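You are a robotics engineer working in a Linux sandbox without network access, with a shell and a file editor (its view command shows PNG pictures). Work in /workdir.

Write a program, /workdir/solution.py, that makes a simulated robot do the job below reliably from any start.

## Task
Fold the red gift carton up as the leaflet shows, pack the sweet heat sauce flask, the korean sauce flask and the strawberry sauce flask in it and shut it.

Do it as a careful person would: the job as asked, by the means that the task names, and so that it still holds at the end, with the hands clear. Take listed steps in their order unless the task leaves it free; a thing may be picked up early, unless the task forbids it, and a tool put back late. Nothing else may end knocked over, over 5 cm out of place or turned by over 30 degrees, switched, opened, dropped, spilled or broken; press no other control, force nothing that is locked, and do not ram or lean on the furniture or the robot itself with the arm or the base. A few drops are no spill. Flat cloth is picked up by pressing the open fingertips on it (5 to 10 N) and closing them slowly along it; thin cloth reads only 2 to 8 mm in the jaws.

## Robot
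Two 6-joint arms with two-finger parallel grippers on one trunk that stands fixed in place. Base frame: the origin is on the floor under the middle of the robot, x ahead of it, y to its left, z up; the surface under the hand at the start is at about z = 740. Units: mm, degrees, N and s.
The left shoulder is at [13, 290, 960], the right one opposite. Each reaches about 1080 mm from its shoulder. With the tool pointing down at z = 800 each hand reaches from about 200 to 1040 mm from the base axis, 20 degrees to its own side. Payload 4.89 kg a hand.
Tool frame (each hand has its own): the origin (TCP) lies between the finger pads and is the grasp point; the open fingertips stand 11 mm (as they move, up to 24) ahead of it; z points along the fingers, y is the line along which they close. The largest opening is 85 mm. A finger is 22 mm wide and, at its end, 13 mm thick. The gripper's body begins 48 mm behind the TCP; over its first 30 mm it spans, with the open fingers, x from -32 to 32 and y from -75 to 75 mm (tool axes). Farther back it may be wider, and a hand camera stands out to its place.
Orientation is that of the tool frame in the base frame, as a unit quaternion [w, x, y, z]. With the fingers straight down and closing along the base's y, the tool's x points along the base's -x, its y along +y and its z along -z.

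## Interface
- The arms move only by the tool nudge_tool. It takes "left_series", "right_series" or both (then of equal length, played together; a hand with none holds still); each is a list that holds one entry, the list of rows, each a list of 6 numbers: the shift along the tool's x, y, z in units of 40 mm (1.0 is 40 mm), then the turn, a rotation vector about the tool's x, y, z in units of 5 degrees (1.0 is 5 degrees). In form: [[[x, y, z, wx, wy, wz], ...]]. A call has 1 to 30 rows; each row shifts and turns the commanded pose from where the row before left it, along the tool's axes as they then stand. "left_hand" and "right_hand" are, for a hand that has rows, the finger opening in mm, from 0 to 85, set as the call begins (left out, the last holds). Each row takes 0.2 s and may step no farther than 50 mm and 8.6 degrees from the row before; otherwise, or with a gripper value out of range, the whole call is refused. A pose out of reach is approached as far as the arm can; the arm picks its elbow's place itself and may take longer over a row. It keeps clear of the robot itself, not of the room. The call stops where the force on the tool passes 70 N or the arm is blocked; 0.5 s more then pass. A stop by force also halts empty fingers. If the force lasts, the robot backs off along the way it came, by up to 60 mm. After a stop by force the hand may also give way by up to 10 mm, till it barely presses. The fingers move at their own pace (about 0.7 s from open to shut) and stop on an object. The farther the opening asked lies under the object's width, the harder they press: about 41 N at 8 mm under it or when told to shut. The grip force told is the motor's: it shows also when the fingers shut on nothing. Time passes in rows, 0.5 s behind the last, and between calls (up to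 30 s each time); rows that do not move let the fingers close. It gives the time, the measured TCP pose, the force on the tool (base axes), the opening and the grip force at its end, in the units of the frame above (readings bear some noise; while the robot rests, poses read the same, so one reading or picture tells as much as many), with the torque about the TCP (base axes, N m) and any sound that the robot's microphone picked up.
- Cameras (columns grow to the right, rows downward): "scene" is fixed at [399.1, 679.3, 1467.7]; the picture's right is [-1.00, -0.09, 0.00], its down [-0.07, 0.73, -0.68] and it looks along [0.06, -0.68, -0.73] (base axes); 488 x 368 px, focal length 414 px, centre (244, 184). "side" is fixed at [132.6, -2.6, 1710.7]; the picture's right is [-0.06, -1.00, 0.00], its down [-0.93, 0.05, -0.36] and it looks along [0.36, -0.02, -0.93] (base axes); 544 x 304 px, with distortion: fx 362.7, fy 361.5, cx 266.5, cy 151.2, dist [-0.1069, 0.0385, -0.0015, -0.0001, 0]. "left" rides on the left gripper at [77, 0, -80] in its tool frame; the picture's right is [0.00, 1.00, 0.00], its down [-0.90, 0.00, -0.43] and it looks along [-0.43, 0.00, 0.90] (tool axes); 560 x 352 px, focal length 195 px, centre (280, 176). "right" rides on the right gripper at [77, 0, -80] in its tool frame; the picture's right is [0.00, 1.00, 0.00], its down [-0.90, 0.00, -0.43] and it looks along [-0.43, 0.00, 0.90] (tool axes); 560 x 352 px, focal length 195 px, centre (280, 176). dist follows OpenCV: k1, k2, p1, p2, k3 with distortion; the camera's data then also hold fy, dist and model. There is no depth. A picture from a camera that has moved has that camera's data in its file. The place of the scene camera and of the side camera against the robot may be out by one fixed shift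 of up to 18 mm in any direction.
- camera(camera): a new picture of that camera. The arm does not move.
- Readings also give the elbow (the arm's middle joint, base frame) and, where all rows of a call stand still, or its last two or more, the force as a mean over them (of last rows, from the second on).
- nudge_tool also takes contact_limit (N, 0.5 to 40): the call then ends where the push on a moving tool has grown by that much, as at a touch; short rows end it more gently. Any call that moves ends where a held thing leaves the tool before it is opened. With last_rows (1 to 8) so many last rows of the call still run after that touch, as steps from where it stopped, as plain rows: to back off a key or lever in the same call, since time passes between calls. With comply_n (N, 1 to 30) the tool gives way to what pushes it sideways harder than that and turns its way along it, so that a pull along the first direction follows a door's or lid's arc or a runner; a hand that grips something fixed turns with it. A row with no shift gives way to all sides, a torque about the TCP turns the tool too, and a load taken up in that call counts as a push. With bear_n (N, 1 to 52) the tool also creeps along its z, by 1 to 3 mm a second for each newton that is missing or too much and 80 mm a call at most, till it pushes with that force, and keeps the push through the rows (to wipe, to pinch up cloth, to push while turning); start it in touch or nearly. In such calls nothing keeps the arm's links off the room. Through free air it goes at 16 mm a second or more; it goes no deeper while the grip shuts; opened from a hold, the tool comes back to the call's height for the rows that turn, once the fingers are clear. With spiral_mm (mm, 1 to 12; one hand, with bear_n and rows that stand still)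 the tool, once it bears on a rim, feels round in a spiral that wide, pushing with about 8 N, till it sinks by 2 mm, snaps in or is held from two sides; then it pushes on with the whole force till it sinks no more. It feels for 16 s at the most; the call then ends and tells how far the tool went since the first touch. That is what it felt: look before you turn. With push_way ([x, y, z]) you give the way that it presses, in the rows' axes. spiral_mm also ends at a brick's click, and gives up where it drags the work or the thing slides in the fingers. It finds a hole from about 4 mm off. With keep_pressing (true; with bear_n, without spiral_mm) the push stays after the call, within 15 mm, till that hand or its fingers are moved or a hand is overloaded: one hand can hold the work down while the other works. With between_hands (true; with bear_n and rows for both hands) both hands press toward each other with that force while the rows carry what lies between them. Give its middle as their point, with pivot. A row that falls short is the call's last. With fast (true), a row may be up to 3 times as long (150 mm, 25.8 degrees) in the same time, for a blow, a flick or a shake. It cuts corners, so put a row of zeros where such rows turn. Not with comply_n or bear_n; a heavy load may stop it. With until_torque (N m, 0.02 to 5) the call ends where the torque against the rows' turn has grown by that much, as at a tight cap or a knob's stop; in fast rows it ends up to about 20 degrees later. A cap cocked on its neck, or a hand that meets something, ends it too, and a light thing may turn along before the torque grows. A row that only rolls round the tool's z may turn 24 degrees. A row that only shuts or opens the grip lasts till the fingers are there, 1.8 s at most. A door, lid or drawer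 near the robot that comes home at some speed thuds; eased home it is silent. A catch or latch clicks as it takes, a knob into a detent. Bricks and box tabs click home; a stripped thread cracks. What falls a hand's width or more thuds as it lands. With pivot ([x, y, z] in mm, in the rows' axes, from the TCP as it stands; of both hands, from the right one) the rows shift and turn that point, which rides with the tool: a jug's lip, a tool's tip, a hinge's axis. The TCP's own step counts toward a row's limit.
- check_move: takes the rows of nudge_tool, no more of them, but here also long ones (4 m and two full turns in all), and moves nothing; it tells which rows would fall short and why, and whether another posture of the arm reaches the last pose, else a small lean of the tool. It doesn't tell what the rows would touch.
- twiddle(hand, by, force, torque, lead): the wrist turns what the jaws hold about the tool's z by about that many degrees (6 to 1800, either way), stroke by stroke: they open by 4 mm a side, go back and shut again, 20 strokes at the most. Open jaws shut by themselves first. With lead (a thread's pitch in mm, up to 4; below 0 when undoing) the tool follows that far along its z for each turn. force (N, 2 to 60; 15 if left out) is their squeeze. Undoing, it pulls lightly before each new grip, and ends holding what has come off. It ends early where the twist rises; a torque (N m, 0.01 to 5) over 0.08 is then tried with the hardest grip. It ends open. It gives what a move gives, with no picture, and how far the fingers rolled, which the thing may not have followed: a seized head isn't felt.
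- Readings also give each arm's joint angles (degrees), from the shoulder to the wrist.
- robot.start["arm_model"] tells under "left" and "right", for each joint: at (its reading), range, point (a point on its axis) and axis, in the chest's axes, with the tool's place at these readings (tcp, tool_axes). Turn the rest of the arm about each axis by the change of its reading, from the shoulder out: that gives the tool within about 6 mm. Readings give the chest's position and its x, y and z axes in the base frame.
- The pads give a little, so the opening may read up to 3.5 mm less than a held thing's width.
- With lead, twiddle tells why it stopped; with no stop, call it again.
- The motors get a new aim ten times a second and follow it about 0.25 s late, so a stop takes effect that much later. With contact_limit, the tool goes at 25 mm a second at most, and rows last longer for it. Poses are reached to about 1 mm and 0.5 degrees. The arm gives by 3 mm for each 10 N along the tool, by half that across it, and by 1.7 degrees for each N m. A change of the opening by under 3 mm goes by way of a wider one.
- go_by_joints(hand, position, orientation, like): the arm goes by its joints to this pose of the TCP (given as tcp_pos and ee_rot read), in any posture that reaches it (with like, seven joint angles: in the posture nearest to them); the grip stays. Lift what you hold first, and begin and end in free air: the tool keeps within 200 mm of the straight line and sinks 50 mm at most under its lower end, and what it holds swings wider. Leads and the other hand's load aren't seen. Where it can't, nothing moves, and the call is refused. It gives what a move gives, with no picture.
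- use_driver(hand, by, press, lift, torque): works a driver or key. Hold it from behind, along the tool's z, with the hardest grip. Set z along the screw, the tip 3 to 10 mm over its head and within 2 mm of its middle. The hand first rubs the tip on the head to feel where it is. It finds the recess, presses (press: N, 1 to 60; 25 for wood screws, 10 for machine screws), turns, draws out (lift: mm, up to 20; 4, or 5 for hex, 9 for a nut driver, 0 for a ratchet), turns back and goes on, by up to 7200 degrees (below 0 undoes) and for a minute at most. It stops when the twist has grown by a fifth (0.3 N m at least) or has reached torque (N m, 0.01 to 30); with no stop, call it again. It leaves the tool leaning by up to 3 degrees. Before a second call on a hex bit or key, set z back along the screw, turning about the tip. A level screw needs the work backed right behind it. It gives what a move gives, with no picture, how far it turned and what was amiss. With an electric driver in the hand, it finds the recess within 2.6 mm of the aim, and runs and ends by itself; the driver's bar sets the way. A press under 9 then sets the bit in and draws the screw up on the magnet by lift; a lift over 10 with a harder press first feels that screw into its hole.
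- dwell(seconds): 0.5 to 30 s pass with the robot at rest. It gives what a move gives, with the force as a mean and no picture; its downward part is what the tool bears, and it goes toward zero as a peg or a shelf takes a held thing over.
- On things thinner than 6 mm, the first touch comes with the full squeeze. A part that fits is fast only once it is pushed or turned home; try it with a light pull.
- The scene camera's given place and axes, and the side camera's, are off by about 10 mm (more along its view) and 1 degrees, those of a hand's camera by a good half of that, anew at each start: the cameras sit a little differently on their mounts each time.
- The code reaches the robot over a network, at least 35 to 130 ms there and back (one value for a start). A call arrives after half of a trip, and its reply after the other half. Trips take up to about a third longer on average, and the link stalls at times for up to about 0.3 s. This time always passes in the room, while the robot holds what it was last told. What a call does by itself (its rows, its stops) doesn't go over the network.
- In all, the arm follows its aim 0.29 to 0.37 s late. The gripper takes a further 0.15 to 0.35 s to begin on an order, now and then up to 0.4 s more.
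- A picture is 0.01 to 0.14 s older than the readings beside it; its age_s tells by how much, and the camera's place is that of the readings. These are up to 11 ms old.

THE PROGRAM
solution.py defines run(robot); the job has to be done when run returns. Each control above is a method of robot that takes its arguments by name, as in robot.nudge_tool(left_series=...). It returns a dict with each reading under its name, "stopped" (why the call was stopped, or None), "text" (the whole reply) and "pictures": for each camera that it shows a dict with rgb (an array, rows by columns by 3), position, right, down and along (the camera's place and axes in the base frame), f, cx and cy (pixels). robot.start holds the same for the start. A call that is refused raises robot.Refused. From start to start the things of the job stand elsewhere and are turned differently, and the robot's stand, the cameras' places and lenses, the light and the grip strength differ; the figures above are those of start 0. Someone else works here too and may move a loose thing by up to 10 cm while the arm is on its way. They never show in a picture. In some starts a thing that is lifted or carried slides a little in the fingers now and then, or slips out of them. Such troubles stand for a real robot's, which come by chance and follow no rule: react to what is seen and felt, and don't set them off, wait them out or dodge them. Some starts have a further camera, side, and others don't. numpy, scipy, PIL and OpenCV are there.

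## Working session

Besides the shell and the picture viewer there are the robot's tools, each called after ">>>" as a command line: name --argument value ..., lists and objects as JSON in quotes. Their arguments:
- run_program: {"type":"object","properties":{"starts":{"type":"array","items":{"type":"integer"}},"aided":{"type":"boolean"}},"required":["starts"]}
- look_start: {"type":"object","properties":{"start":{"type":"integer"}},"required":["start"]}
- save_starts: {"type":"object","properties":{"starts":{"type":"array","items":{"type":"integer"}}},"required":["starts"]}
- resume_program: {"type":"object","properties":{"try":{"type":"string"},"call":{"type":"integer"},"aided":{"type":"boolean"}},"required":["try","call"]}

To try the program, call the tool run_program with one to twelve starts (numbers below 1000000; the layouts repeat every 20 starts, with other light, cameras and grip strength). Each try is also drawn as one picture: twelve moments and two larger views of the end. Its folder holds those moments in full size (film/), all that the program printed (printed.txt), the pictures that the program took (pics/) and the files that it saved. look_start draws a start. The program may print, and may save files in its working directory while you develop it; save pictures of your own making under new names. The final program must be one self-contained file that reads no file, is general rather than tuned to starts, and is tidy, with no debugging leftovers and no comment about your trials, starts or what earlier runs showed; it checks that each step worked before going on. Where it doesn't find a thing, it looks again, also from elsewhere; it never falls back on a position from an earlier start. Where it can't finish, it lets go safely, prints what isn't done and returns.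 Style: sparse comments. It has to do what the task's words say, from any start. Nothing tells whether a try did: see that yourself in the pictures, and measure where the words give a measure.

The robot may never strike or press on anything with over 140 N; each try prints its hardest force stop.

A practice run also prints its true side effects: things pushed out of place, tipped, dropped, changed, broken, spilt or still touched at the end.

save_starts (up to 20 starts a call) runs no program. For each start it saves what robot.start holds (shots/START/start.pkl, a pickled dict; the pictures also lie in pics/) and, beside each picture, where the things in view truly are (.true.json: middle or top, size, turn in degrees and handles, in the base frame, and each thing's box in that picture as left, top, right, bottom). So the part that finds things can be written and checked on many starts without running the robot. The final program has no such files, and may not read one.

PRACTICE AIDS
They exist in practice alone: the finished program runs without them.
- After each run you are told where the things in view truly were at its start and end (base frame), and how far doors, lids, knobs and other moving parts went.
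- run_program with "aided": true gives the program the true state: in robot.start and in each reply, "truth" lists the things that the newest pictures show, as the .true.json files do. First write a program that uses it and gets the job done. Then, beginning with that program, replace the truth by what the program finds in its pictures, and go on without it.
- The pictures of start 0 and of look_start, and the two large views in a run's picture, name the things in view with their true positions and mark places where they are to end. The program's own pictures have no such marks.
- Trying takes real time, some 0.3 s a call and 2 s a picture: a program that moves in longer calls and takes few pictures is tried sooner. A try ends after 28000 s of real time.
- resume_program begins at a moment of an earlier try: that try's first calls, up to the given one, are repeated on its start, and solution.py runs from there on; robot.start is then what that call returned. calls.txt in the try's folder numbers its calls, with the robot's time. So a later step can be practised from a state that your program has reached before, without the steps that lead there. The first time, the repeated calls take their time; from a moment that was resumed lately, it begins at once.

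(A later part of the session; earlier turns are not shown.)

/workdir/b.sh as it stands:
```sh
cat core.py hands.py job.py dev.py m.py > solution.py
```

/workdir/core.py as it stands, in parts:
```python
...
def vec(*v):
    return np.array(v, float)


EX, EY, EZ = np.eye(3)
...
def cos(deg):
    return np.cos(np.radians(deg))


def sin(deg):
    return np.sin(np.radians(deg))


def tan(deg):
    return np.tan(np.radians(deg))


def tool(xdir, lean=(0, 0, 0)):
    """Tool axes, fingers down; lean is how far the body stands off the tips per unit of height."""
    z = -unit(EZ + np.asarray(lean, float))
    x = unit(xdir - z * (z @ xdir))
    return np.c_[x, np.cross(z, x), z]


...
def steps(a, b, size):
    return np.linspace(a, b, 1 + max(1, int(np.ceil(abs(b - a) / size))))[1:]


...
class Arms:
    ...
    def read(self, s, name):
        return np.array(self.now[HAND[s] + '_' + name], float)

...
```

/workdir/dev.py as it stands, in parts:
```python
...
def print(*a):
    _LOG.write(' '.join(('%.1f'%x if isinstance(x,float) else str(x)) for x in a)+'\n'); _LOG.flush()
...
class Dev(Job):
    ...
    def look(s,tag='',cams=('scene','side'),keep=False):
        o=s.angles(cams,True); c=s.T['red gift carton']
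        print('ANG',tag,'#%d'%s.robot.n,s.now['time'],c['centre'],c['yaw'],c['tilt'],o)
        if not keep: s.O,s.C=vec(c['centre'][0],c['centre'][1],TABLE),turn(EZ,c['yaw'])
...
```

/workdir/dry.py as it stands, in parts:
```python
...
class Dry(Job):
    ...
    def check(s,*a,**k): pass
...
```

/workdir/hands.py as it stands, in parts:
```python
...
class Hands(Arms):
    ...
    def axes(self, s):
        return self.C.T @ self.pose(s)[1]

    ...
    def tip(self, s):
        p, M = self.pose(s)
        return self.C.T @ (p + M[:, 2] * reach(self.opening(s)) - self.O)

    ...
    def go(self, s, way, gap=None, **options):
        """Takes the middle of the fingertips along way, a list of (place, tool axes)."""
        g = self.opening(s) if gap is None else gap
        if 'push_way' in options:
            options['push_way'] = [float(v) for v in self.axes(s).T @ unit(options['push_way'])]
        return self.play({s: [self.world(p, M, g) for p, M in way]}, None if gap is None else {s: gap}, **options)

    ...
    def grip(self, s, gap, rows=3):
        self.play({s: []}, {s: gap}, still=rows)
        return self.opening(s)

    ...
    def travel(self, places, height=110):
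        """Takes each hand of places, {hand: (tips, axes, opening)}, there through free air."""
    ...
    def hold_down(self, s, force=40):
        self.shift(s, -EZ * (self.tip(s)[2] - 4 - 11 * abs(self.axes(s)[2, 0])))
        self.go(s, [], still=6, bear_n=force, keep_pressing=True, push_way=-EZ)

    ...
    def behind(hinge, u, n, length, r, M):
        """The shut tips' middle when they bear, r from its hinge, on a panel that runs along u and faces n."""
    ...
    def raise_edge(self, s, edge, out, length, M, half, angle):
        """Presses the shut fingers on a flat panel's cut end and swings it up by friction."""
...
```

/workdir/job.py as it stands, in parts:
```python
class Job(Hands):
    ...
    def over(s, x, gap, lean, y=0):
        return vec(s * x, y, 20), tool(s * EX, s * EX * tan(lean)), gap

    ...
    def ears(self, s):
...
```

```bash
cd /workdir && cat hands.py job.py dev.py m.py
```

```text
def wall_way(deg):
    return vec(0, cos(deg), sin(deg))


class Hands(Arms):
    """Works in the carton's frame: origin under the middle of the floor, x to the right, y toward the lid."""
    O, C = np.zeros(3), np.eye(3)

    def show(self, *a):
        pass

    def world(self, tip, M, gap):
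        return self.O + self.C @ (tip - M[:, 2] * reach(gap)), self.C @ M

    def axes(self, s):
        return self.C.T @ self.pose(s)[1]

    def opening(self, s):
        return float(self.read(s, 'finger_gap'))

    def tip(self, s):
        p, M = self.pose(s)
        return self.C.T @ (p + M[:, 2] * reach(self.opening(s)) - self.O)

    def felt(self, s):
        return self.C.T @ self.force(s)

    def go(self, s, way, gap=None, **options):
        """Takes the middle of the fingertips along way, a list of (place, tool axes)."""
        g = self.opening(s) if gap is None else gap
        if 'push_way' in options:
            options['push_way'] = [float(v) for v in self.axes(s).T @ unit(options['push_way'])]
        return self.play({s: [self.world(p, M, g) for p, M in way]}, None if gap is None else {s: gap}, **options)

    def shift(self, s, d, **options):
        return self.go(s, [(self.tip(s) + d, self.axes(s))], **options)

    def grip(self, s, gap, rows=3):
        self.play({s: []}, {s: gap}, still=rows)
        return self.opening(s)

    def route(self, s, tip, M, gap, height):
        """TCP poses up to height, over to the place and down to it; the wrist rolls by way of its middle."""
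        def parts(A):
            lean = Rot.align_vectors([A[:, 2]], [-EZ])[0]
            x = lean.inv().apply(A[:, 0])
            least = 50 if s == R else -10
            return np.r_[lean.as_rotvec(), (np.degrees(np.arctan2(x[1], x[0])) - least) % 360 + least]
        (p0, M0), (p1, M1) = self.pose(s), self.world(tip, M, gap)
        a, b = (np.r_[p[:2], max(p[2], TABLE + height + 20)] for p in (p0, p1))
        u, v = parts(M0), parts(M1)
        n = max(np.linalg.norm(b - a) / 44, np.hypot(v[3] - u[3], np.degrees(np.linalg.norm(v[:3] - u[:3]))) / 7, 1)
        way = [(a, M0)] if a[2] > p0[2] + 1 else []
        for t in steps(0, 1, 1 / n):
            w = u + (v - u) * t
            way.append((a + (b - a) * t, Rot.from_rotvec(w[:3]).as_matrix() @ tool(vec(cos(w[3]), sin(w[3]), 0))))
        return way + ([(p1, M1)] if b[2] > p1[2] + 1 else [])

    def travel(self, places, height=110):
        """Takes each hand of places, {hand: (tips, axes, opening)}, there through free air."""
        for _ in range(3):
            ways = {s: self.route(s, *place, height) for s, place in places.items()}
            reply = self.play(ways, {s: place[2] for s, place in places.items()}, step=46, astep=8)
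            if not reply['stopped']:
                return
            if 'left the tool' not in reply['stopped']:
                break
        raise Failed('a hand met something on its way')

    def hold_down(self, s, force=40):
        self.shift(s, -EZ * (self.tip(s)[2] - 4 - 11 * abs(self.axes(s)[2, 0])))
        self.go(s, [], still=6, bear_n=force, keep_pressing=True, push_way=-EZ)

    @staticmethod
    def behind(hinge, u, n, length, r, M):
        """The shut tips' middle when they bear, r from its hinge, on a panel that runs along u and faces n."""
        corners = np.array([M @ vec(x, y, 0) for x in (-11, 11) for y in (-13, 13)])
        depth = corners @ n
        w = np.exp((depth.min() - depth) / 2)
        corner = w @ corners / w.sum()
        up = -M[:, 2]
        clear = max(0, -(length - r) * (up @ n) / (up @ u)) if up @ u > 0.3 else 0
        return hinge + u * (r - corner @ u) + n * (1.5 + clear - depth.min())

    def raise_edge(self, s, edge, out, length, M, half, angle):
        """Presses the shut fingers on a flat panel's cut end and swings it up by friction."""
        push = 13
        start = edge + out * (half + 6)
        for _ in range(4):
            self.go(s, [(start + EZ * 4, M)])
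            self.go(s, [(start - EZ * 6, M)], contact_limit=3, step=1.5)
            for _ in range(5):
                self.go(s, [], still=4, bear_n=push, push_way=-out)
                if self.felt(s) @ out > 4:
                    break
            self.show('edge', s)
            way = lambda deg: out * cos(deg) + EZ * sin(deg)
            a = 0
            for part in ((0.6, 1.3, 2, 3, 4, 5.5, 7, 9, 11, 13, 15, 17, 20), steps(20, 45, 3), steps(45, angle, 3)):
                p, A = self.tip(s) - length * way(a), self.axes(s)
                along = way((a + part[-1]) / 2)
                self.go(s, [(p + length * way(t), A) for t in part], wait=3 if a == 0 else 0, bear_n=push, push_way=-along)
                a = part[-1]
                self.check('rise %d' % a, s)
                if self.felt(s) @ along < 3:
                    break
            self.go(s, [(self.tip(s) + out * 6 + EZ * 4, M), (start + out * 8 + EZ * self.tip(s)[2], M)])
            if a == angle:
                return
        raise Failed('an edge does not come up')


class Job(Hands):
    def drag(self, x, y, yaw):
        """Slides the blank by pressing on it with both hands."""
        O, yaw0 = self.O, np.degrees(np.arctan2(self.C[1, 0], self.C[0, 0]))
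        spot = vec(125, 0, 0) if yaw0 + yaw < -125 else vec(100, -85, 0)
        M = tool(-EX)
        self.travel({s: (s * spot + EZ * 15, self.C.T @ M, 0) for s in HAND})
        self.play({s: [self.world(s * spot + EZ * 4.5, self.C.T @ M, 0)] for s in HAND})
        self.play({s: [] for s in HAND}, still=5, bear_n=15)
        held = {s: self.C.T @ (self.pose(s)[0] - O) for s in HAND}
        far = np.linalg.norm(vec(x, y, TABLE) - O) + abs(yaw - yaw0) * 2.2
        ways = {s: [] for s in HAND}
        for t in steps(0, 1, 5 / far):
            self.O, self.C = O + (vec(x, y, TABLE) - O) * t, turn(EZ, yaw0 + (yaw - yaw0) * t)
            for s in HAND:
                ways[s].append((self.O + self.C @ held[s], self.pose(s)[1]))
        self.play(ways, loaded=True)
        self.show('dragged', L), self.show('dragged', R)
        self.play({s: [(self.pose(s)[0] + EZ * 40, M)] for s in HAND}, loaded=True)

    @staticmethod
    def over(s, x, gap, lean, y=0):
        return vec(s * x, y, 20), tool(s * EX, s * EX * tan(lean)), gap

    def hold_side(self, s, height=130):
        self.travel({s: self.over(s, 141, 70, 30)}, height)
        self.hold_down(s, 45)

    def front_wall(self):
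        x = -30
        M = tool(-EY, EY * tan(1))
        self.travel({L: self.over(L, 42, 60, 40, 10)})
        self.travel({R: (vec(x, -139.5, 15), M, 0)})
        self.hold_down(L, 45)
        self.raise_edge(R, vec(x, -122.5, 0), -EY, 71, M, 11, 60)
        self.hold_side(L, 10)

        def at(deg):
            A = tool(-EY, vec(0.2, -np.interp(deg, (60, 120, 170), (0.45, 0.15, 0.1)), 0))
            hinge = vec(-28, -51.5, 1.5)
            return self.behind(hinge, vec(0, -cos(deg), sin(deg)), vec(0, -sin(deg), -cos(deg)), 71, 56, A), A

        p, A = at(22)
        self.go(R, [(p - EY * 20 + EZ * 30, A), (p - EY * 20, A)] + [at(t) for t in steps(22, 130, 8)])
        self.check('130', R)
        a = 130
        for b in (145, 155, 163, 170):
            self.go(R, [at(t) for t in steps(a, b, 4)])
            self.check(str(b), R)
            a = b
        self.go(R, [at(t) for t in steps(a, 80, 7)])
        self.shift(R, -EY * 15)
        self.check('free', R)

    def back_wall(self):
        x = turn(EZ, -8.5) @ -EX
        c, M = vec(-98.2, 173.5, 0) + x * 11, tool(x)
        self.travel({L: (c + EZ * 15, M, 78), R: self.over(R, 30, 30, 25, -2)})
        self.hold_down(R)
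        self.go(L, [(c + EZ * 4, M)])
        self.go(L, [(c - EZ * 6, M)], contact_limit=2, step=1.5)
        self.grip(L, 64)
        self.show('pinch', L)
        p0, M0 = self.tip(L), self.axes(L)
        root = vec(0, 51.5, 1.5)
        self.go(L, [(root + turn(EX, t) @ (p0 - root), turn(EX, t) @ M0) for t in (1, 2, 3, 4, 6, *steps(4, 60, 4), 53, 46, 39, 33)])
        self.check('raised', L)
        self.grip(L, 85, 2)
        self.shift(L, -self.axes(L)[:, 2] * 40)
        self.check('free', L)

    def back_over(self):
        self.hold_side(R, 20)

        def at(wall, lid, back=0):
            T = turn(EX, lid)
            z = vec(cos(35), -sin(35), 0)
            M = np.c_[np.cross(EZ, z), EZ, z]
            return vec(0, 51.5, 1.5) + 71 * wall_way(wall) + T @ (vec(-98, 46, 0) - z * back), T @ M

        self.travel({L: (*at(27, 29, 60), 50)}, 150)
        self.go(L, [at(27, 29)])
        self.check('before', L)
        self.grip(L, 0)
        self.check('pinch', L)
        a = vec(27, 29)
        for b in ((70, 65), (100, 45), (130, 50), (145, 63), (152, 70), (158, 76), (163, 81), (130, 60), (90, 42)):
            b = vec(*b)
            self.go(L, [at(*(a + (b - a) * t)) for t in steps(0, 1, 5 / abs(b - a).max())])
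            self.check(str(b), L)
            a = b
        self.grip(L, 50, 2)
        self.go(L, [at(*a, 60)])

    def ears(self, s):
        for f in (-1, 1):
            hinge = vec(80 * s, 51.5 * f, 14)

            def at(deg):
                u, n = vec(s * cos(deg), -f * sin(deg), 0), vec(s * sin(deg), f * cos(deg), 0)
                out = np.interp(deg, (10, 60, 100, 160), (0.95, 0.45, 0.3, 0.05))
                A = tool(-s * EX, s * EX * out - f * EY * np.interp(deg, (110, 165), (0, 0.35)))
                return self.behind(hinge, u, n, 0, 28, A) + EZ * 7 * out, A

            p, A = at(10)
            first = vec(104 * s, 115 * f, p[2])
            self.travel({s: (first + s * EX * 45, A, 0)})
            self.go(s, [(first, A), (vec(108 * s, 75 * f, p[2]), A)], step=15)
            a = 10
            for b in (60, 120, 168, 85):
                self.go(s, [at(t) for t in steps(a, b, 11)], step=10)
                self.check('ear %d' % b, s)
                a = b
            self.shift(s, s * EX * 15)
            self.check('free', s)

_LOG=open('log.txt','w')
np.set_printoptions(precision=1,suppress=True,linewidth=200)
def print(*a):
    _LOG.write(' '.join(('%.1f'%x if isinstance(x,float) else str(x)) for x in a)+'\n'); _LOG.flush()
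def variant(robot):
    x=robot.start['pictures']['scene']['position']
    K=[(399.1,679.3),(296.6,630.8),(3.1,623.2),(2.6,-856.7),(134.9,-389.8),(-27.1,-854.3)]
    d=[np.hypot(x[0]-a,x[1]-b) for a,b in K]
    return int(np.argmin(d)) if min(d)<1 else -1
class Count:
    def __init__(s,robot): s.r=robot; s.n=0; s.start=robot.start; s.Refused=robot.Refused
    def __getattr__(s,k):
        def f(**a):
            s.n+=1; return getattr(s.r,k)(**a)
        return f
class Dev(Job):
    def __init__(s,robot):
        super().__init__(Count(robot)); s.T={}; s.note(robot.start); s.last={}
        if robot.start.get('time',1)>0:
            s.take(s.robot.dwell(seconds=0.5))
        s.look('start',('scene','side'))
    def note(s,r):
        for t in r.get('truth',[]): s.T[t['name'].replace('red gift carton ','')]=t
    def take(s,r):
        super().take(r)
        t=r.get('text','')
        if r.get('stopped') and 'changed by as much' not in r['stopped']: print('   STOP',r['stopped'][:200])
        for l in t.split('\n'):
            if any(w in l for w in('short','sound','click','heard','thud')): print('   TXT',l[:200])
        return r
    def angles(s,cams,all=False):
        seen={}
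        for c in cams:
            r=s.robot.camera(camera=c); s.note(r)
            for t in r.get('truth',[]):
                if 'now' in t: seen[t['name'].replace('red gift carton ','')]=t['now']
        o=' '.join('%s=%d'%(''.join(w[0] for w in k.split()),round(v)) for k,v in sorted(seen.items()) if abs(v-(0 if all else s.last.get(k,0)))>1.5 and not s.last.update({k:v}))
        return o
    def look(s,tag='',cams=('scene','side'),keep=False):
        o=s.angles(cams,True); c=s.T['red gift carton']
        print('ANG',tag,'#%d'%s.robot.n,s.now['time'],c['centre'],c['yaw'],c['tilt'],o)
        if not keep: s.O,s.C=vec(c['centre'][0],c['centre'][1],TABLE),turn(EZ,c['yaw'])
    def check(s,tag,h,cams=None):
        o=s.angles(cams or (HAND[h],)); c=s.T['red gift carton']
        d=s.C.T@(vec(*c['centre'])-s.O)
        print(tag,HAND[h][0],s.tip(h),'F',s.felt(h),'g',s.opening(h),'| %d %d %d'%(d[0],d[1],c['yaw']),'t%d'%c['tilt'] if c['tilt'] else '',o)
    def show(s,tag,h):
        print(tag,HAND[h][0],s.tip(h),'F',s.felt(h),'g',s.opening(h),s.now['time'])

def run(robot):
  b=Dev(robot)
  try:

    b.back_wall(); b.look('back')
    b.back_over(); b.look('over')
    b.ears(L); b.look('left ears')
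  except Failed as e: print('FAILED',e)
```

```bash
cd /workdir && cat kin.py dry.py ortho.py mont.py logs.sh last.sh; ls runs | tail -8; ls runs/024_start0 runs/024_start0/film; cat runs/024_start0/log.txt | tail -40
```

```text
import numpy as np
def ik(s,p,M):
    """joint angles and capsules of arm s for a TCP pose"""
    m=np.array([1,s,1.]); B=np.array([60,-420,959.8])
    p=p*m; z=M[:,2]*m; x=M[:,0]*m; y=M[:,1]*m
    W=p-242*z-B; h=np.hypot(*W[:2])
    q1=np.arctan2(W[1],W[0])-np.arcsin(min(1,132/h))
    r=np.array([np.cos(q1),np.sin(q1),0]); t=np.array([-r[1],r[0],0]); e=np.array([0,0,1.])
    d=-np.cross(t,z); q6=np.degrees(np.arccos(z@t)); d/=np.linalg.norm(d)
    w2=W-100*d; w1=w2-127*t; a,b=w1@r,w1[2]; D=np.hypot(a,b)
    c=(D*D-425**2-392**2)/(2*425*392); q4=np.arccos(np.clip(c,-1,1))
    q2=np.arctan2(a,b)-np.arctan2(392*np.sin(q4),425+392*np.cos(q4))
    el=425*(np.sin(q2)*r+np.cos(q2)*e)
    q5=np.degrees(q2+q4-np.arctan2(-d[2],d@r)); q7=np.degrees(np.arctan2(np.cross(-d,x)@z,-d@x))
    T=p-B
    C=dict(base=(-200*e,20*e,62),sh=(38*t,158*t,60),upper=(138*t,138*t+el,50),elbow=(el+27*t,el+147*t,55),fore=(el+6*t,w1,38),
      w1=(w1-20*t,w1+120*t,40),w2=(w2-10*d,w2+110*d,40),w3=(W-20*z,W+90*z,40),body=(T-140*z,T-85*z,40),
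      knuck=(T-55*z-38*y,T-55*z+38*y,22),cam=(T-96*z+78*x,T-96*z+78*x,24),box=(T-98*z-35*x,T-98*z-35*x,22))
    C={k:((u+B)*m,(v+B)*m,rr) for k,(u,v,rr) in C.items()}
    return dict(q=np.r_[np.degrees([q1,q2,q4]),q5,q6,q7],D=D,h=h,C=C)
def seg(a,b,c,d):
    u,v,w=b-a,d-c,a-c; A,Bb,Cc,D,E=u@u+1e-9,u@v,v@v+1e-9,u@w,v@w
    s=np.clip((Bb*E-Cc*D)/(A*Cc-Bb*Bb+1e-9),0,1); t=np.clip((Bb*s+E)/Cc,0,1); s=np.clip((Bb*t-D)/A,0,1)
    return np.linalg.norm(w+s*u-t*v)
FAR=('fore','w1','w2','w3','body','knuck','cam','box')
def apart(A,B):
    return min((seg(*A['C'][i][:2],*B['C'][j][:2])-A['C'][i][2]-B['C'][j][2],i+'-'+j) for i in FAR+('elbow',) for j in FAR+('elbow',))
def own(A):
    return min((seg(*A['C'][i][:2],*A['C'][j][:2])-A['C'][i][2]-A['C'][j][2],i+'-'+j) for i in FAR[1:] for j in('base','sh','upper')+(('fore',) if i not in('w1','w2') else()))
def low(A):
    return min((min(A['C'][i][0][2],A['C'][i][1][2])-A['C'][i][2]-740,i) for i in FAR)
import numpy as np,sys,kin
exec(''.join(open(f).read() for f in('core.py','hands.py','job.py')))
class Dry(Job):
    def __init__(s,x,y,yaw):
        s.O,s.C=vec(x,y,TABLE),turn(EZ,yaw); s.gap={L:85.,R:85.}; s.f=np.zeros(3); s.now={}
        s.P={h:(vec(x,y-h*170,900),tool(-EX)) for h in HAND}; s.K={h:kin.ik(h,*s.P[h]) for h in HAND}; s.reset()
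    def reset(s): s.w={}
    def pose(s,h): return s.P[h]
    def opening(s,h): return s.gap[h]
    def force(s,h): return s.f
    def check(s,*a,**k): pass
    def play(s,ways,gaps=None,step=42,astep=7.5,wait=0,still=0,loaded=False,**o):
        s.gap.update(gaps or {})
        ps={h:s.split(*s.P[h],ways[h] or [s.P[h]],42,7.5) for h in ways}; n=max(map(len,ps.values()))
        if 'push_way' in o: s.f=-s.P[list(ways)[0]][1]@vec(*o['push_way'])*o['bear_n']
        for i in range(n):
            for h in ways:
                s.P[h]=ps[h][min(i,len(ps[h])-1)]; old=s.K[h]['q']; k=s.K[h]=kin.ik(h,*s.P[h]); t=HAND[h][0]
                at=s.C.T@(s.P[h][0]-s.O)
                s.note('reach',817-k['D'],t,at); s.note('own',kin.own(k)[0],t+kin.own(k)[1],at); s.note('low',kin.low(k)[0],t+kin.low(k)[1],at)
                s.note('q7',175-abs(k['q'][5]),t,at); s.note('sing',90-abs(k['q'][4]-90),t,at); s.note('near',k['h'],t,at)
                s.note('q4',164-k['q'][2],t,at); s.note('jump',-abs(k['q']-old).max(),t,at)
            s.note('arms',*kin.apart(s.K[L],s.K[R]),at)
        return dict(stopped=None,text='')
    def note(s,k,v,t,at):
        if k not in s.w or v<s.w[k][0]: s.w[k]=(v,t,at)
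    def report(s,tag,all=False):
        lim=dict(reach=25,own=40,low=25,q7=10,sing=25,near=200,q4=5,arms=40,jump=-25)
        print('  %-10s'%tag,'  '.join('%s %d %s@%d,%d,%d'%(k,v,t,*at) for k,(v,t,at) in s.w.items() if all or v<lim[k])); s.reset()
if __name__=='__main__':
    steps_=sys.argv[1].split(';')
    for P in eval(sys.argv[2]):
        print(P); b=Dry(*P)
        for st in steps_: eval('b.'+st); b.report(st[:10])
import json,cv2,numpy as np,glob,sys
from scipy.optimize import least_squares
def load(f):
    c=json.load(open(f.replace('.png','.json'))); c={k:np.array(v) if isinstance(v,list) else v for k,v in c.items()}
    c['rgb']=cv2.imread(f)[:,:,::-1].copy(); return c
def proj(c,P):
    d=P-c['position']; z=d@c['along']
    x=d@c['right']/z; y=d@c['down']/z
    if 'dist' in c:
        k1,k2,p1,p2,k3=c['dist']; r=x*x+y*y; s=1+k1*r+k2*r*r+k3*r**3
        x,y=x*s+2*p1*x*y+p2*(r+2*x*x),y*s+p1*(r+2*y*y)+2*p2*x*y
    return np.stack([c['cx']+c['f']*x,c['cy']+c.get('fy',c['f'])*y],-1)
def ortho(c,O,yaw,x0,x1,y0,y1,s=4,z=743):
    X,Y=np.meshgrid(np.arange(x0,x1,1/s),np.arange(y1,y0,-1/s)); a=np.radians(yaw)
    P=np.stack([O[0]+X*np.cos(a)-Y*np.sin(a),O[1]+X*np.sin(a)+Y*np.cos(a),X*0+z],-1)
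    uv=(proj(c,P)-0.5).astype(np.float32)
    im=cv2.remap(c['rgb'][:,:,::-1],uv[...,0],uv[...,1],cv2.INTER_CUBIC)
    return np.clip(im*1.5,0,255).astype(np.uint8)
def grid(im,x0,x1,y0,y1,s):
    for x in range(int(np.ceil(x0/10))*10,x1,10):
        for y in range(int(np.ceil(y0/10))*10,y1,10):
            cv2.circle(im,(int((x-x0)*s),int((y1-y)*s)),2 if x%50==0 and y%50==0 else 1,(255,255,0),-1)
        if x%20==0: cv2.putText(im,str(x),(int((x-x0)*s)-10,12),0,.4,(255,255,255))
    for y in range(int(np.ceil(y0/20))*20,y1,20): cv2.putText(im,str(y),(0,int((y1-y)*s)+4),0,.4,(255,255,255))
    return im
if __name__=='__main__':
    from mont import mont
    R='runs/002_start0/pics/'
    o=[]
    for f,box in(('035',(-245,-55,-130,70)),('033',(55,245,-100,100)),('040',(-140,50,-20,180)),('042',(-145,45,100,300))):
        o.append(grid(ortho(load(R+f+'_left.png'),(472.2,132.4),-77,*box,s=4.8),*box,4.8))
    mont(o,'v/a.png',2,1)
import sys, cv2, numpy as np
def mont(files, out, cols=2, scale=1.0, labels=None):
    ims=[cv2.imread(f) if isinstance(f,str) else f for f in files]
    ims=[cv2.resize(i,None,fx=scale,fy=scale,interpolation=cv2.INTER_CUBIC) for i in ims]
    h=max(i.shape[0] for i in ims); w=max(i.shape[1] for i in ims)
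    rows=(len(ims)+cols-1)//cols
    M=np.zeros((rows*h,cols*w,3),np.uint8)
    for k,i in enumerate(ims):
        r,c=divmod(k,cols); M[r*h:r*h+i.shape[0],c*w:c*w+i.shape[1]]=i
        if labels: cv2.putText(M,str(labels[k]),(c*w+4,r*h+16),cv2.FONT_HERSHEY_SIMPLEX,0.5,(0,255,255),1)
    cv2.imwrite(out,M)
if __name__=='__main__':
    out=sys.argv[1]; cols=int(sys.argv[2]); sc=float(sys.argv[3]); fs=sys.argv[4:]
    mont(fs,out,cols,sc,[f[-28:] for f in fs])
#!/bin/bash
for d in $(ls -d /workdir/runs/* | sort | tail -${1:-1}); do echo "== $d"; cut -c1-${2:-220} $d/log.txt | sed 's/stopped in row \([0-9]*\) (\([a-z]*\) hand): the force on the tool changed by as much.*/touch row \1 \2/'; done
#!/bin/bash
ls -d /workdir/runs/* | sort | tail -1
017_start0
018_start0
019_start0
020_start0
021_start0
022_start0
023_start0
024_start0
runs/024_start0:
calls.txt
film
film.png
log.txt
pics
printed.txt
solution.py

runs/024_start0/film:
00_13s.png
01_26s.png
02_49s.png
03_60s.png
04_68s.png
05_82s.png
06_97s.png
07_108s.png
08_122s.png
09_134s.png
10_158s.png
11_158s.png
ANG start #3 61.9 [495.0, 214.0, 742.0] -86.0 0 fw=87 lfe=-26 lwt=2 rfe=-26
pinch l [-110.5  173.9   -0.1] F [0.8 0.6 5.4] g 71.3 76.2
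raised l [-112.   155.5   66.1] F [-3.8  4.   3.3] g 69.3 | 0 0 -86  bw=28 fw=83 llw=9 l=7
free l [-110.4  130.7  103.1] F [ 0.3  0.7 -0.5] g 85.0 | 0 0 -86  bw=16 llw=1 l=0
ANG back #16 85.8 [495.0, 215.0, 741.0] -86.0 0 bw=16 fw=83 lfe=-26 rfe=-26
before l [-100.   155.3   53.4] F [0.4 1.  0.5] g 50.2 | 6 -10 -85  bw=19 fw=79 rwt=2
pinch l [-97.5 153.1  53.2] F [ 0.  -0.2  0.4] g 3.1 | 6 -10 -85  bw=22 l=7
[70. 65.] l [-97.5  97.1 112.1] F [3.5 3.9 3. ] g 3.1 | 6 -10 -85  bw=61 l=5
[100.  45.] l [-98.1  71.3 108.7] F [ 3.6  4.  14.8] g 3.1 | 6 -10 -85 t1 l=-52 row=-2 rwt=4
[130.  50.] l [-96.6  31.9  92.3] F [ 4.3 -7.8 15.2] g 4.2 | 6 -10 -85  llw=-3 l=-85 row=0
[145.  63.] l [-97.2  14.9  89.4] F [ 4.2 -4.9 25.5] g 5.7 | 6 -10 -85 t1 lbe=-8 l=-83 rbe=-8 row=-2
[152.  70.] l [-100.9    6.    83.7] F [ 3.6 -2.2 37.9] g 6.9 | 6 -10 -85 t3 lbe=-22 low=4 rbe=-22 row=-9 rwt=8
[158.  76.] l [-100.7   -4.5   80. ] F [ 2.3 -5.  39.2] g 6.6 | 6 -10 -85 t3 lbe=-38 rbe=-38
[163.  81.] l [-100.2  -10.7   73.3] F [-0.7 -9.6 33. ] g 6.6 | 6 -10 -85 t3 lbe=-65 rbe=-65
[130.  60.] l [-98.4  26.7  97.8] F [-2.4 -8.6 12.6] g 3.6 | 5 -5 -87 t1 lbe=-34 llw=0 low=2 l=-73 rbe=-34 row=-3 rwt=4
[90. 42.] l [-100.5   86.7  106.4] F [ 5.9 -0.  13.5] g 3.2 | 5 -5 -87 t3 l=-48 row=-8 rwt=7
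ANG over #47 126.5 [490.0, 209.0, 742.0] -87.0 0 bw=80 fw=82 lbe=-34 rbe=-34 rfe=-26 rwt=4
ear 60 l [-104.7  -42.7   17.3] F [-2.3 -0.8  1.2] g 0.0 | 0 0 -87  fw=92 lfe=54 row=0
ear 120 l [-79.7 -13.4  14.4] F [-1.6  0.5 -0.2] g 0.0 | 0 0 -87  lfe=114 lwt=1
ear 168 l [-61.8 -32.9  14.6] F [ 1.   1.3 -1.1] g 0.0 | 0 0 -87  fw=76 lfe=156
ear 85 l [-94.4 -30.6  15. ] F [ 0.  -1.2  0.6] g 0.0 | 0 0 -86  lfe=85
free l [-108.4  -31.2   15.8] F [ 0.1 -0.2 -0.2] g 0.0 | 0 0 -86  lfe=80
ear 60 l [-107.    39.9   17.6] F [-1.6  1.2  0.4] g 0.0 | 0 0 -86  bw=84 lbe=56
ear 120 l [-78.4  14.8  14.5] F [-1.5 -0.2  0.2] g 0.0 | 0 0 -86  lbe=117 lfe=93
ear 168 l [-60.4  30.6  15.7] F [-2.7 -1.2  0.6] g 0.0 | 0 0 -86  bw=79 lbe=161 lfe=119
ear 85 l [-96.6  31.2  15.5] F [0.1 0.6 1. ] g 0.0 | 0 0 -86  lbe=83 lfe=80
free l [-111.    31.3   15.7] F [ 0.3 -0.4  0.3] g 0.0 | 0 0 -86  
ANG left ears #73 157.9 [490.0, 209.0, 742.0] -86.0 0 bw=79 lbe=83 lfe=80 rbe=-34 rfe=-26 rwt=3
```

View /workdir/start0/pics/000_scene.png

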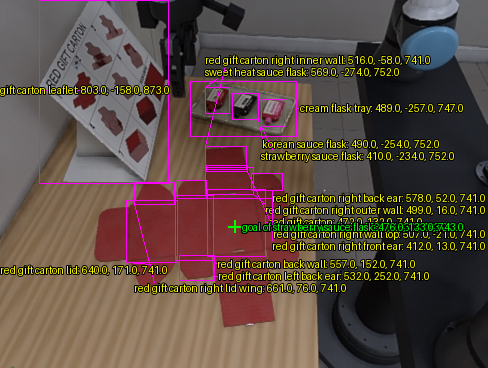

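View /workdir/runs/024_start0/film.png

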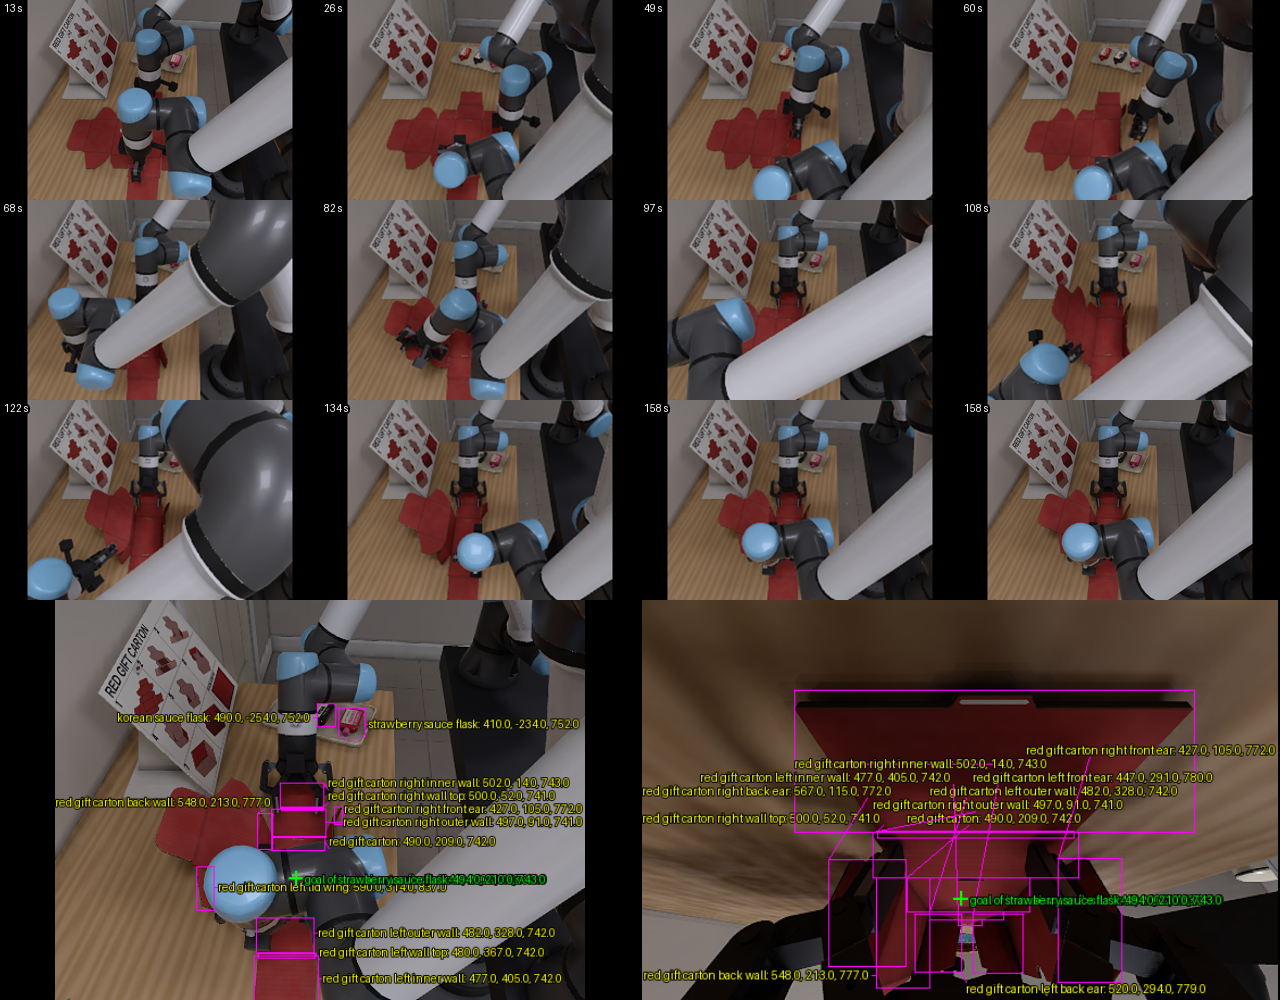

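```bash
cd /workdir && cat runs/024_start0/calls.txt | tail -50 | cut -c1-150; ls runs/024_start0/pics | tail -8; cat shots/0/pics/000_side.true.json | head -c 2500
```

```text
68 105.4 s nudge_tool
69 105.5 s camera
70 108.1 s nudge_tool
71 108.2 s camera
72 110.2 s nudge_tool
73 110.3 s camera
74 112.3 s nudge_tool
75 112.4 s camera
76 113.8 s nudge_tool
77 113.9 s camera
78 115.1 s nudge_tool
79 115.2 s camera
80 116.4 s nudge_tool
81 116.5 s camera
82 117.5 s nudge_tool
83 117.6 s camera
84 119.8 s nudge_tool
85 119.9 s camera
86 122.3 s nudge_tool
87 122.5 s camera
88 125.3 s nudge_tool
89 126.5 s nudge_tool
90 126.6 s camera
91 126.8 s camera
92 129.5 s nudge_tool
93 131.7 s nudge_tool
94 134.3 s nudge_tool
95 134.4 s camera
96 136.8 s nudge_tool
97 136.9 s camera
98 138.7 s nudge_tool
99 138.8 s camera
100 141.4 s nudge_tool
101 141.5 s camera
102 142.5 s nudge_tool
103 142.6 s camera
104 145.0 s nudge_tool
105 147.2 s nudge_tool
106 149.8 s nudge_tool
107 149.9 s camera
108 152.2 s nudge_tool
109 152.4 s camera
110 154.2 s nudge_tool
111 154.3 s camera
112 156.8 s nudge_tool
113 157.0 s camera
114 157.9 s nudge_tool
115 158.1 s camera
116 158.2 s camera
117 158.3 s camera
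137_left.json
137_left.png
140_left.json
140_left.png
141_scene.json
141_scene.png
142_side.json
142_side.png
{"time_s": 0.0, "things": [{"name": "red gift carton", "centre": [472.0, 132.0, 741.0], "size": [166.0, 103.0, 3.0], "yaw": -77.0, "tilt": 0, "foot_top_z": [740.0, 743.0], "box": [178, 142, 244, 192]}, {"name": "sweet heat sauce flask", "centre": [569.0, -274.0, 752.0], "size": [98.0, 50.0, 17.0], "yaw": 79.0, "tilt": 0, "foot_top_z": [744.0, 761.0], "box": [333, 117, 366, 137]}, {"name": "red gift carton inside", "top": [476.0, 133.0, 743.0], "size": [122.0, 76.0], "yaw": -77.0}, {"name": "korean sauce flask", "centre": [490.0, -254.0, 752.0], "size": [98.0, 50.0, 17.0], "yaw": 72.0, "tilt": 0, "foot_top_z": [744.0, 761.0], "box": [329, 142, 365, 164]}, {"name": "strawberry sauce flask", "centre": [410.0, -234.0, 752.0], "size": [98.0, 50.0, 17.0], "yaw": 78.0, "tilt": 0, "foot_top_z": [744.0, 761.0], "box": [325, 169, 361, 191]}, {"name": "gift carton leaflet", "centre": [803.0, -158.0, 873.0], "size": [420.0, 193.0, 265.0], "yaw": -85.0, "tilt": 0, "foot_top_z": [740.0, 1005.0], "box": [225, -13, 386, 99]}, {"name": "red gift carton right back ear", "centre": [578.0, 52.0, 741.0], "handles": [[578.0, 35.0, 741.0]], "moves": "turns", "axis": [-0.97, -0.23, 0.0], "pivot": [575.0, 74.0, 741.0], "now": 0.0, "shut_open": [90.0, 0.0], "box": [227, 121, 248, 142]}, {"name": "red gift carton back wall", "centre": [557.0, 152.0, 741.0], "moves": "turns", "axis": [0.23, -0.97, 0.0], "pivot": [522.0, 144.0, 741.0], "now": -0.0, "shut_open": [90.0, 0.0], "box": [173, 122, 233, 158]}, {"name": "red gift carton right outer wall", "centre": [499.0, 16.0, 741.0], "moves": "turns", "axis": [-0.97, -0.23, 0.0], "pivot": [490.0, 51.0, 741.0], "now": 0.0, "shut_open": [90.0, 0.0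], "box": [234, 136, 268, 176]}, {"name": "red gift carton right lid wing", "centre": [661.0, 76.0, 741.0], "handles": [[676.0, 50.0, 741.0]], "moves": "turns", "axis": [-0.97, -0.23, 0.0], "pivot": [654.0, 101.0, 741.0], "now": 0.0, "shut_open": [90.0, 0.0], "box": [218, 96, 241, 122]}, {"name": "red gift carton lid", "centre": [640.0, 171.0, 741.0], "moves": "turns", "axis": [0.23, -0.97, 0.0], "pivot": [591.0, 160.0, 741.0], "now": -0.0, "shut_open": [90.0, 0.0], "box": [170, 94, 225, 135]}, {"name": "cream flask tray", "centre": [489.0, -257.0, 747.0], "size": [160.0, 260.0, 14.0], "yaw": 76.0, "tilt": 0, "foot_top_z": [740.0, 754.0], "box": [313, 109, 378, 202]}, {"name": "red gift carton right wall top", "centre": [507.0, -21.0, 741.0], "moves": "turns", "axis": [-0.97, -0.23, 0.0], "pivot": [
```

```bash
cd /workdir && python3 - <<'E'
import re
h=open('hands.py').read()
h=h.replace('''    def behind(hinge, u, n, length, r, M):
        """The shut tips' middle when they bear, r from its hinge, on a panel that runs along u and faces n."""
        corners = np.array([M @ vec(x, y, 0) for x in (-11, 11) for y in (-13, 13)])''','''    def behind(hinge, u, n, length, r, M, half=13):
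        """The middle of a fingertip that bears, r from its hinge, on a panel that runs along u and faces n."""
        corners = np.array([M @ vec(x, y, 0) for x in (-11, 11) for y in (-half, half)])''')
open('hands.py','w').write(h)
j=open('job.py').read()
j=j.replace("for b in (60, 120, 168, 85):","for b in (60, 120, 176, 90):")
j+='''
    def side(self, s):
        out = s * EX
        M = tool(out, -out * tan(1))
        self.travel({-s: self.over(-s, 18, 0, 15), s: (out * 246.5 + EZ * 15, M, 28)}, 130)
        self.hold_down(-s, 45)
        self.raise_edge(s, out * 229.5, out, 75, M, 11, 60)
        self.roll(s)

    def roll(self, s):
        out = s * EX

        def u(deg):
            return out * cos(deg) + EZ * sin(deg)

        def at(root, top, lean, gap, r=52):
            A = tool(-EY, out * tan(lean))
            hinge = out * 83.3 + EZ * 1.5 + 70.8 * u(root) + 7 * u(root + top / 2)
            p = self.behind(hinge, u(root + top), u(root + top - 90), 68, r, A, 6.5 if gap else 13)
            return p + (u(-lean) * (gap / 2 + 6.5) if gap else 0), A

        def sweep(a, b, gap):
            a, b = vec(*a), vec(*b)
            self.go(s, [at(*(a + (b - a) * t), gap) for t in steps(0, 1, 7 / abs(b - a).max())], step=15)
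            self.check(str(b), s)

        p, A = at(0, 22, 35, 0)
        p[2] = max(p[2], 11)
        self.travel({s: (p + out * 25, A, 0)}, 60)
        self.check('before', s)
        self.go(s, [(p, A)], step=15)
        sweep((0, 22, 35), (20, 32, 35), 0)
        sweep((20, 32, 35), (55, 35, 20), 0)
        self.go(s, [at(58, 35, 20, 50)], 50, still=3)
        self.check('open', s)
        sweep((58, 35, 20), (90, 45, 20), 50)
        sweep((90, 45, 20), (90, 70, 20), 50)
        sweep((90, 70, 20), (90, 92, 20), 50)
        M = tool(-EY)
        self.go(s, [(out * 62 + EZ * 50, tool(-EY, out * tan(10)))], step=10)
        self.check('down', s)
        self.go(s, [(out * 62 + EZ * 36, M)], step=10)
        self.check('down', s)
        for gap in (36, 22, 14):
            self.go(s, [(out * (86.5 - gap / 2) + EZ * 34, M)], gap, still=2)
            self.check('gap %d' % gap, s)
        self.go(s, [(out * 79.8 + EZ * 34, M)], 0, still=3)
        self.check('shut', s)
        self.grip(s, 30)
        self.check('open', s)
'''
open('job.py','w').write(j)
open('m.py','w').write('''
def run(robot):
  b=Dev(robot)
  try:
    b.travel({L:b.over(L,141,70,30)},130); b.hold_down(L,45)
    b.ears(R); b.look('right ears')
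    b.side(L); b.look('left side')
  except Failed as e: print('FAILED',e)
''')
E
./b.sh; python3 dry.py 'hold_side(L);ears(R);side(L);side(R)' '[(489,213,-87),(560,130,-80),(480,370,-80)]'
```

```text
(489, 213, -87)
  hold_side( 
  ears(R)    
  side(L)    arms 1 knuck-box@-61,0,57
  side(R)    arms 1 box-knuck@61,0,57
(560, 130, -80)
  hold_side( 
  ears(R)    
  side(L)    arms 1 knuck-box@-61,0,57
  side(R)    arms 1 box-knuck@61,0,57
(480, 370, -80)
  hold_side( 
  ears(R)    
  side(L)    arms 1 knuck-box@-62,0,57
  side(R)    arms 1 box-knuck@62,0,57
```

```bash
cd /workdir && python3 - <<'E'
j=open('job.py').read()
j=j.replace('''        sweep((58, 35, 20), (90, 45, 20), 50)
        sweep((90, 45, 20), (90, 70, 20), 50)
        sweep((90, 70, 20), (90, 92, 20), 50)
''','''        sweep((58, 35, 20), (90, 45, 28), 50)
        sweep((90, 45, 28), (90, 60, 28), 50)
        A = self.axes(-s)
        self.go(-s, [(self.tip(-s) + EZ * 6, A), (-out * 45 + EZ * 90, A), (-out * 130 + EZ * 130, A)])
        self.check('alone', s)
        sweep((90, 60, 28), (90, 92, 22), 50)
''')
open('job.py','w').write(j)
E
./b.sh; python3 dry.py 'hold_side(L);ears(R);side(L);side(R)' '[(489,213,-87),(560,130,-80),(480,370,-80)]'
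```

```text
(489, 213, -87)
  hold_side( 
  ears(R)    
  side(L)    
  side(R)    
(560, 130, -80)
  hold_side( 
  ears(R)    
  side(L)    
  side(R)    
(480, 370, -80)
  hold_side( 
  ears(R)    
  side(L)    
  side(R)    
```

>>> resume_program --try "024_start0" --call 117 --aided true

```text
start 0: the program ran to its end; ended at 273 s after 82 calls; force stops 0; side effects: gift box left inner is still touched; picture: runs/025_start0/film.png
truly, at the start (base frame, mm): red gift carton middle [472.0, 132.0, 741.0], turned -77.0 degrees; sweet heat sauce flask middle [569.0, -274.0, 752.0], turned 79.0 degrees; red gift carton inside top [476.0, 133.0, 743.0], turned -77.0 degrees; korean sauce flask middle [490.0, -254.0, 752.0], turned 72.0 degrees; strawberry sauce flask middle [410.0, -234.0, 752.0], turned 78.0 degrees; gift carton leaflet middle [803.0, -158.0, 873.0], turned -85.0 degrees; red gift carton right back ear middle [578.0, 52.0, 741.0], turned to 0.0 degrees (shut 90.0, open 0.0); red gift carton back wall middle [557.0, 152.0, 741.0], turned to -0.0 degrees (shut 90.0, open 0.0); red gift carton right outer wall middle [499.0, 16.0, 741.0], turned to 0.0 degrees (shut 90.0, open 0.0); red gift carton right lid wing middle [661.0, 76.0, 741.0], turned to 0.0 degrees (shut 90.0, open 0.0); red gift carton lid middle [640.0, 171.0, 741.0], turned to -0.0 degrees (shut 90.0, open 0.0); cream flask tray middle [489.0, -257.0, 747.0], turned 76.0 degrees; red gift carton right wall top middle [507.0, -21.0, 741.0], turned to -0.0 degrees (shut 90.0, open 0.0); red gift carton left back ear middle [532.0, 252.0, 741.0], turned to 0.0 degrees (shut 90.0, open 0.0); red gift carton right inner wall middle [516.0, -58.0, 741.0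], turned to -0.0 degrees (shut 90.0, open 0.0); red gift carton right front ear middle [412.0, 13.0, 741.0], turned to -0.0 degrees (shut 90.0, open 0.0)
truly, at the end (base frame, mm): red gift carton middle [451.0, 168.0, 742.0], turned -74.0 degrees; sweet heat sauce flask middle [569.0, -274.0, 752.0], turned 79.0 degrees; red gift carton inside top [455.0, 169.0, 743.0], turned -74.0 degrees; korean sauce flask middle [490.0, -254.0, 752.0], turned 72.0 degrees; strawberry sauce flask middle [410.0, -234.0, 752.0], turned 78.0 degrees; red gift carton left inner wall middle [434.0, 230.0, 787.0], turned to 115.0 degrees (shut 90.0, open 0.0); red gift carton left wall top middle [429.0, 248.0, 815.0], turned to 39.2 degrees (shut 90.0, open 0.0); red gift carton left outer wall middle [429.0, 249.0, 777.0], turned to 88.5 degrees (shut 90.0, open 0.0); red gift carton left front ear middle [386.0, 233.0, 782.0], turned to 88.7 degrees (shut 90.0, open 0.0); red gift carton left back ear middle [493.0, 286.0, 769.0], turned to -8.6 degrees (shut 90.0, open 0.0); red gift carton front wall middle [387.0, 150.0, 773.0], turned to 64.6 degrees (shut 90.0, open 0.0); red gift carton back wall middle [519.0, 186.0, 772.0], turned to 59.1 degrees (shut 90.0, open 0.0); red gift carton right front ear middle [429.0, 77.0, 782.0], turned to 84.7 degrees (shut 90.0, open 0.0); red gift carton right back ear middle [521.0, 101.0, 782.0], turned to 82.7 degrees (shut 90.0, open 0.0); red gift carton left lid wing middle [558.0, 297.0, 799.0], turned to -22.4 degrees (shut 90.0, open 0.0); red gift carton right wall top middle [493.0, 16.0, 741.0], turned to 0.0 degrees (shut 90.0, open 0.0)
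truly, parts that move: red gift carton right back ear turns from 90 (shut) to 0 (open) degrees: 0 at the start, -44.2 to 159.5 on the way, 82.7 at the end; red gift carton back wall turns from 90 (shut) to 0 (open) degrees: -0 at the start, -0 to 106.6 on the way, 59.1 at the end; red gift carton right outer wall turns from 90 (shut) to 0 (open) degrees: 0 at the start, -11.4 to 4 on the way, -0 at the end; red gift carton right lid wing turns from 90 (shut) to 0 (open) degrees: 0 at the start, -8.7 to 0 on the way, -8.6 at the end; red gift carton lid turns from 90 (shut) to 0 (open) degrees: -0 at the start, -91 to 10.5 on the way, -51.9 at the end; red gift carton right wall top turns from 90 (shut) to 0 (open) degrees: -0 at the start, -0 to 9.1 on the way, 0 at the end; red gift carton left back ear turns from 90 (shut) to 0 (open) degrees: 0 at the start, -27.5 to 1.3 on the way, -8.6 at the end; red gift carton right inner wall turns from 90 (shut) to 0 (open) degrees: -0 at the start, -0.1 to 0.1 on the way, 0.1 at the end
```

```bash
cd /workdir && ./logs.sh 1
```

```text
== /workdir/runs/025_start0
ANG start #3 159.3 [452.0, 161.0, 741.0] -75.0 0 bw=107 lbe=-10 llw=-23 rbe=-29 rfe=-25 rlw=-9
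   STOP stopped in row 4 (right hand): the held thing left the tool; the commanded pose is now the measured one
ear 60 r [106.  -40.5  17.7] F [ 2.6 -0.7  1.4] g 0.0 | 0 0 -74  fw=89 lfe=57 lwt=2 rbe=-21 rfe=55
ear 120 r [ 78.5 -14.2  17.1] F [1.7 0.3 1.1] g 0.0 | 0 0 -74  bw=76 rfe=118
ear 176 r [ 55.8 -34.6  14. ] F [ 0.7  0.6 -0.1] g 0.0 | 0 0 -74  fw=73 rfe=163
ear 90 r [ 91.4 -24.5  15.8] F [-0.3  0.1  0.1] g 0.0 | 0 0 -74  rfe=92
free r [106.5 -24.7  16.1] F [0.2 0.6 0.8] g 0.0 | 0 0 -74  rfe=85
ear 60 r [105.8  39.9  16.7] F [ 0.7  0.8 -0.1] g 0.0 | 0 0 -74  rbe=59
ear 120 r [77.5 14.9 16.1] F [2.4 0.6 0.6] g 0.0 | 0 0 -74  bw=82 rbe=115 rfe=94
ear 176 r [55.  34.4 12.7] F [ 1.1 -1.3  0.8] g 0.0 | 0 0 -74  bw=68 fw=75 rbe=160 rfe=120
ear 90 r [94.1 25.1 18.6] F [0.3 0.8 1.1] g 0.0 | 0 0 -74  rbe=86 rfe=85
free r [109.4  25.7  18.5] F [ 0.6 -0.2  0.3] g 0.0 | 0 0 -74  rbe=83
ANG right ears #34 209.3 [452.0, 161.0, 742.0] -74.0 0 lbe=-10 lfe=57 lwt=2 rbe=83 rfe=85 rlw=-9
   STOP stopped in row 3 (left hand): the held thing left the tool; the commanded pose is now the measured one
edge l [-241.1    0.3    0.1] F [-9.1  0.6  1.6] g 28.3 227.3
rise 20 l [-235.7    0.5   26.8] F [-9.6 -0.2  2.6] g 28.3 | 0 0 -74  bw=66 liw=12 lwt=11 l=-52
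rise 45 l [-216.1    0.8   54. ] F [-5.2 -0.1  3.6] g 28.3 | 0 0 -74  liw=39
rise 60 l [-197.6    0.8   64.2] F [-3.6 -2.1  7.2] g 28.3 | 0 0 -74  liw=62 lwt=7
before l [-249.3    0.9   11.6] F [ 0.3  0.6 -0.5] g 0.1 | 0 0 -74  liw=28 lwt=0
[20. 32. 35.] l [-200.     1.1   63.5] F [-1.1 -0.4 -0.4] g 0.1 | 0 0 -74  liw=42 low=12 lwt=6
[55. 35. 20.] l [-139.2   -2.2  114.5] F [-0.8  0.2 -1.1] g 0.1 | 0 0 -74  fw=67 lfe=63 liw=50 low=42 lwt=9
open l [-156.6   -1.   107.7] F [-0.9 -0.2 -0.1] g 49.6 | 0 0 -74  low=44
[90. 45. 28.] l [-78.5   2.3 100.3] F [-0.9  0.4  0. ] g 49.6 | 0 0 -74  bw=64 fw=65 lfe=82 liw=58 low=75 lwt=11
[90. 60. 28.] l [-64.6   0.4  92.2] F [-0.7  1.8  4.9] g 50.8 | 0 0 -74  bw=62 lfe=87 low=85
alone l [-64.3   0.4  91. ] F [-1.7 -1.   3.7] g 50.8 | 0 0 -74  
[90. 92. 22.] l [-51.1   0.6  68.4] F [-1.5  1.   5.4] g 52.3 | 5 1 -74  bw=59 lfe=118 liw=68 low=101 lwt=14
   STOP stopped in row 2 (left hand): the held thing left the tool; the commanded pose is now the measured one
down l [-59.3  -0.3  55.2] F [-1.   0.1  2. ] g 49.7 | 5 1 -74  fw=64 lfe=89 liw=105 low=89 lwt=9
down l [-61.9  -0.3  36.2] F [-0.5  0.5  1.4] g 49.7 | 4 0 -74  liw=128
gap 36 l [-68.1  -0.2  34.8] F [0.1 0.2 0.2] g 36.3 | -1 0 -74 t1 liw=135
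gap 22 l [-77.2  -0.1  34.3] F [-0.3 -0.1 -0.2] g 23.1 | -3 1 -74  liw=132 low=90 lwt=26
gap 14 l [-79.4   0.5  34. ] F [-0.3 -0.1  0.7] g 15.2 | -2 2 -74  liw=126 lwt=44
shut l [-80.   -0.3  33.8] F [-0.1  0.1  0.5] g 8.6 | 0 0 -74  liw=124 lwt=56
open l [-79.8  -0.2  34.9] F [0.4 0.1 0.7] g 30.1 | -7 0 -74  liw=115 low=88 lwt=39
ANG left side #82 272.8 [451.0, 168.0, 742.0] -74.0 0 bw=59 fw=65 lbe=-9 lfe=89 liw=115 llw=-22 low=88 lwt=39 rbe=83 rfe=85
```

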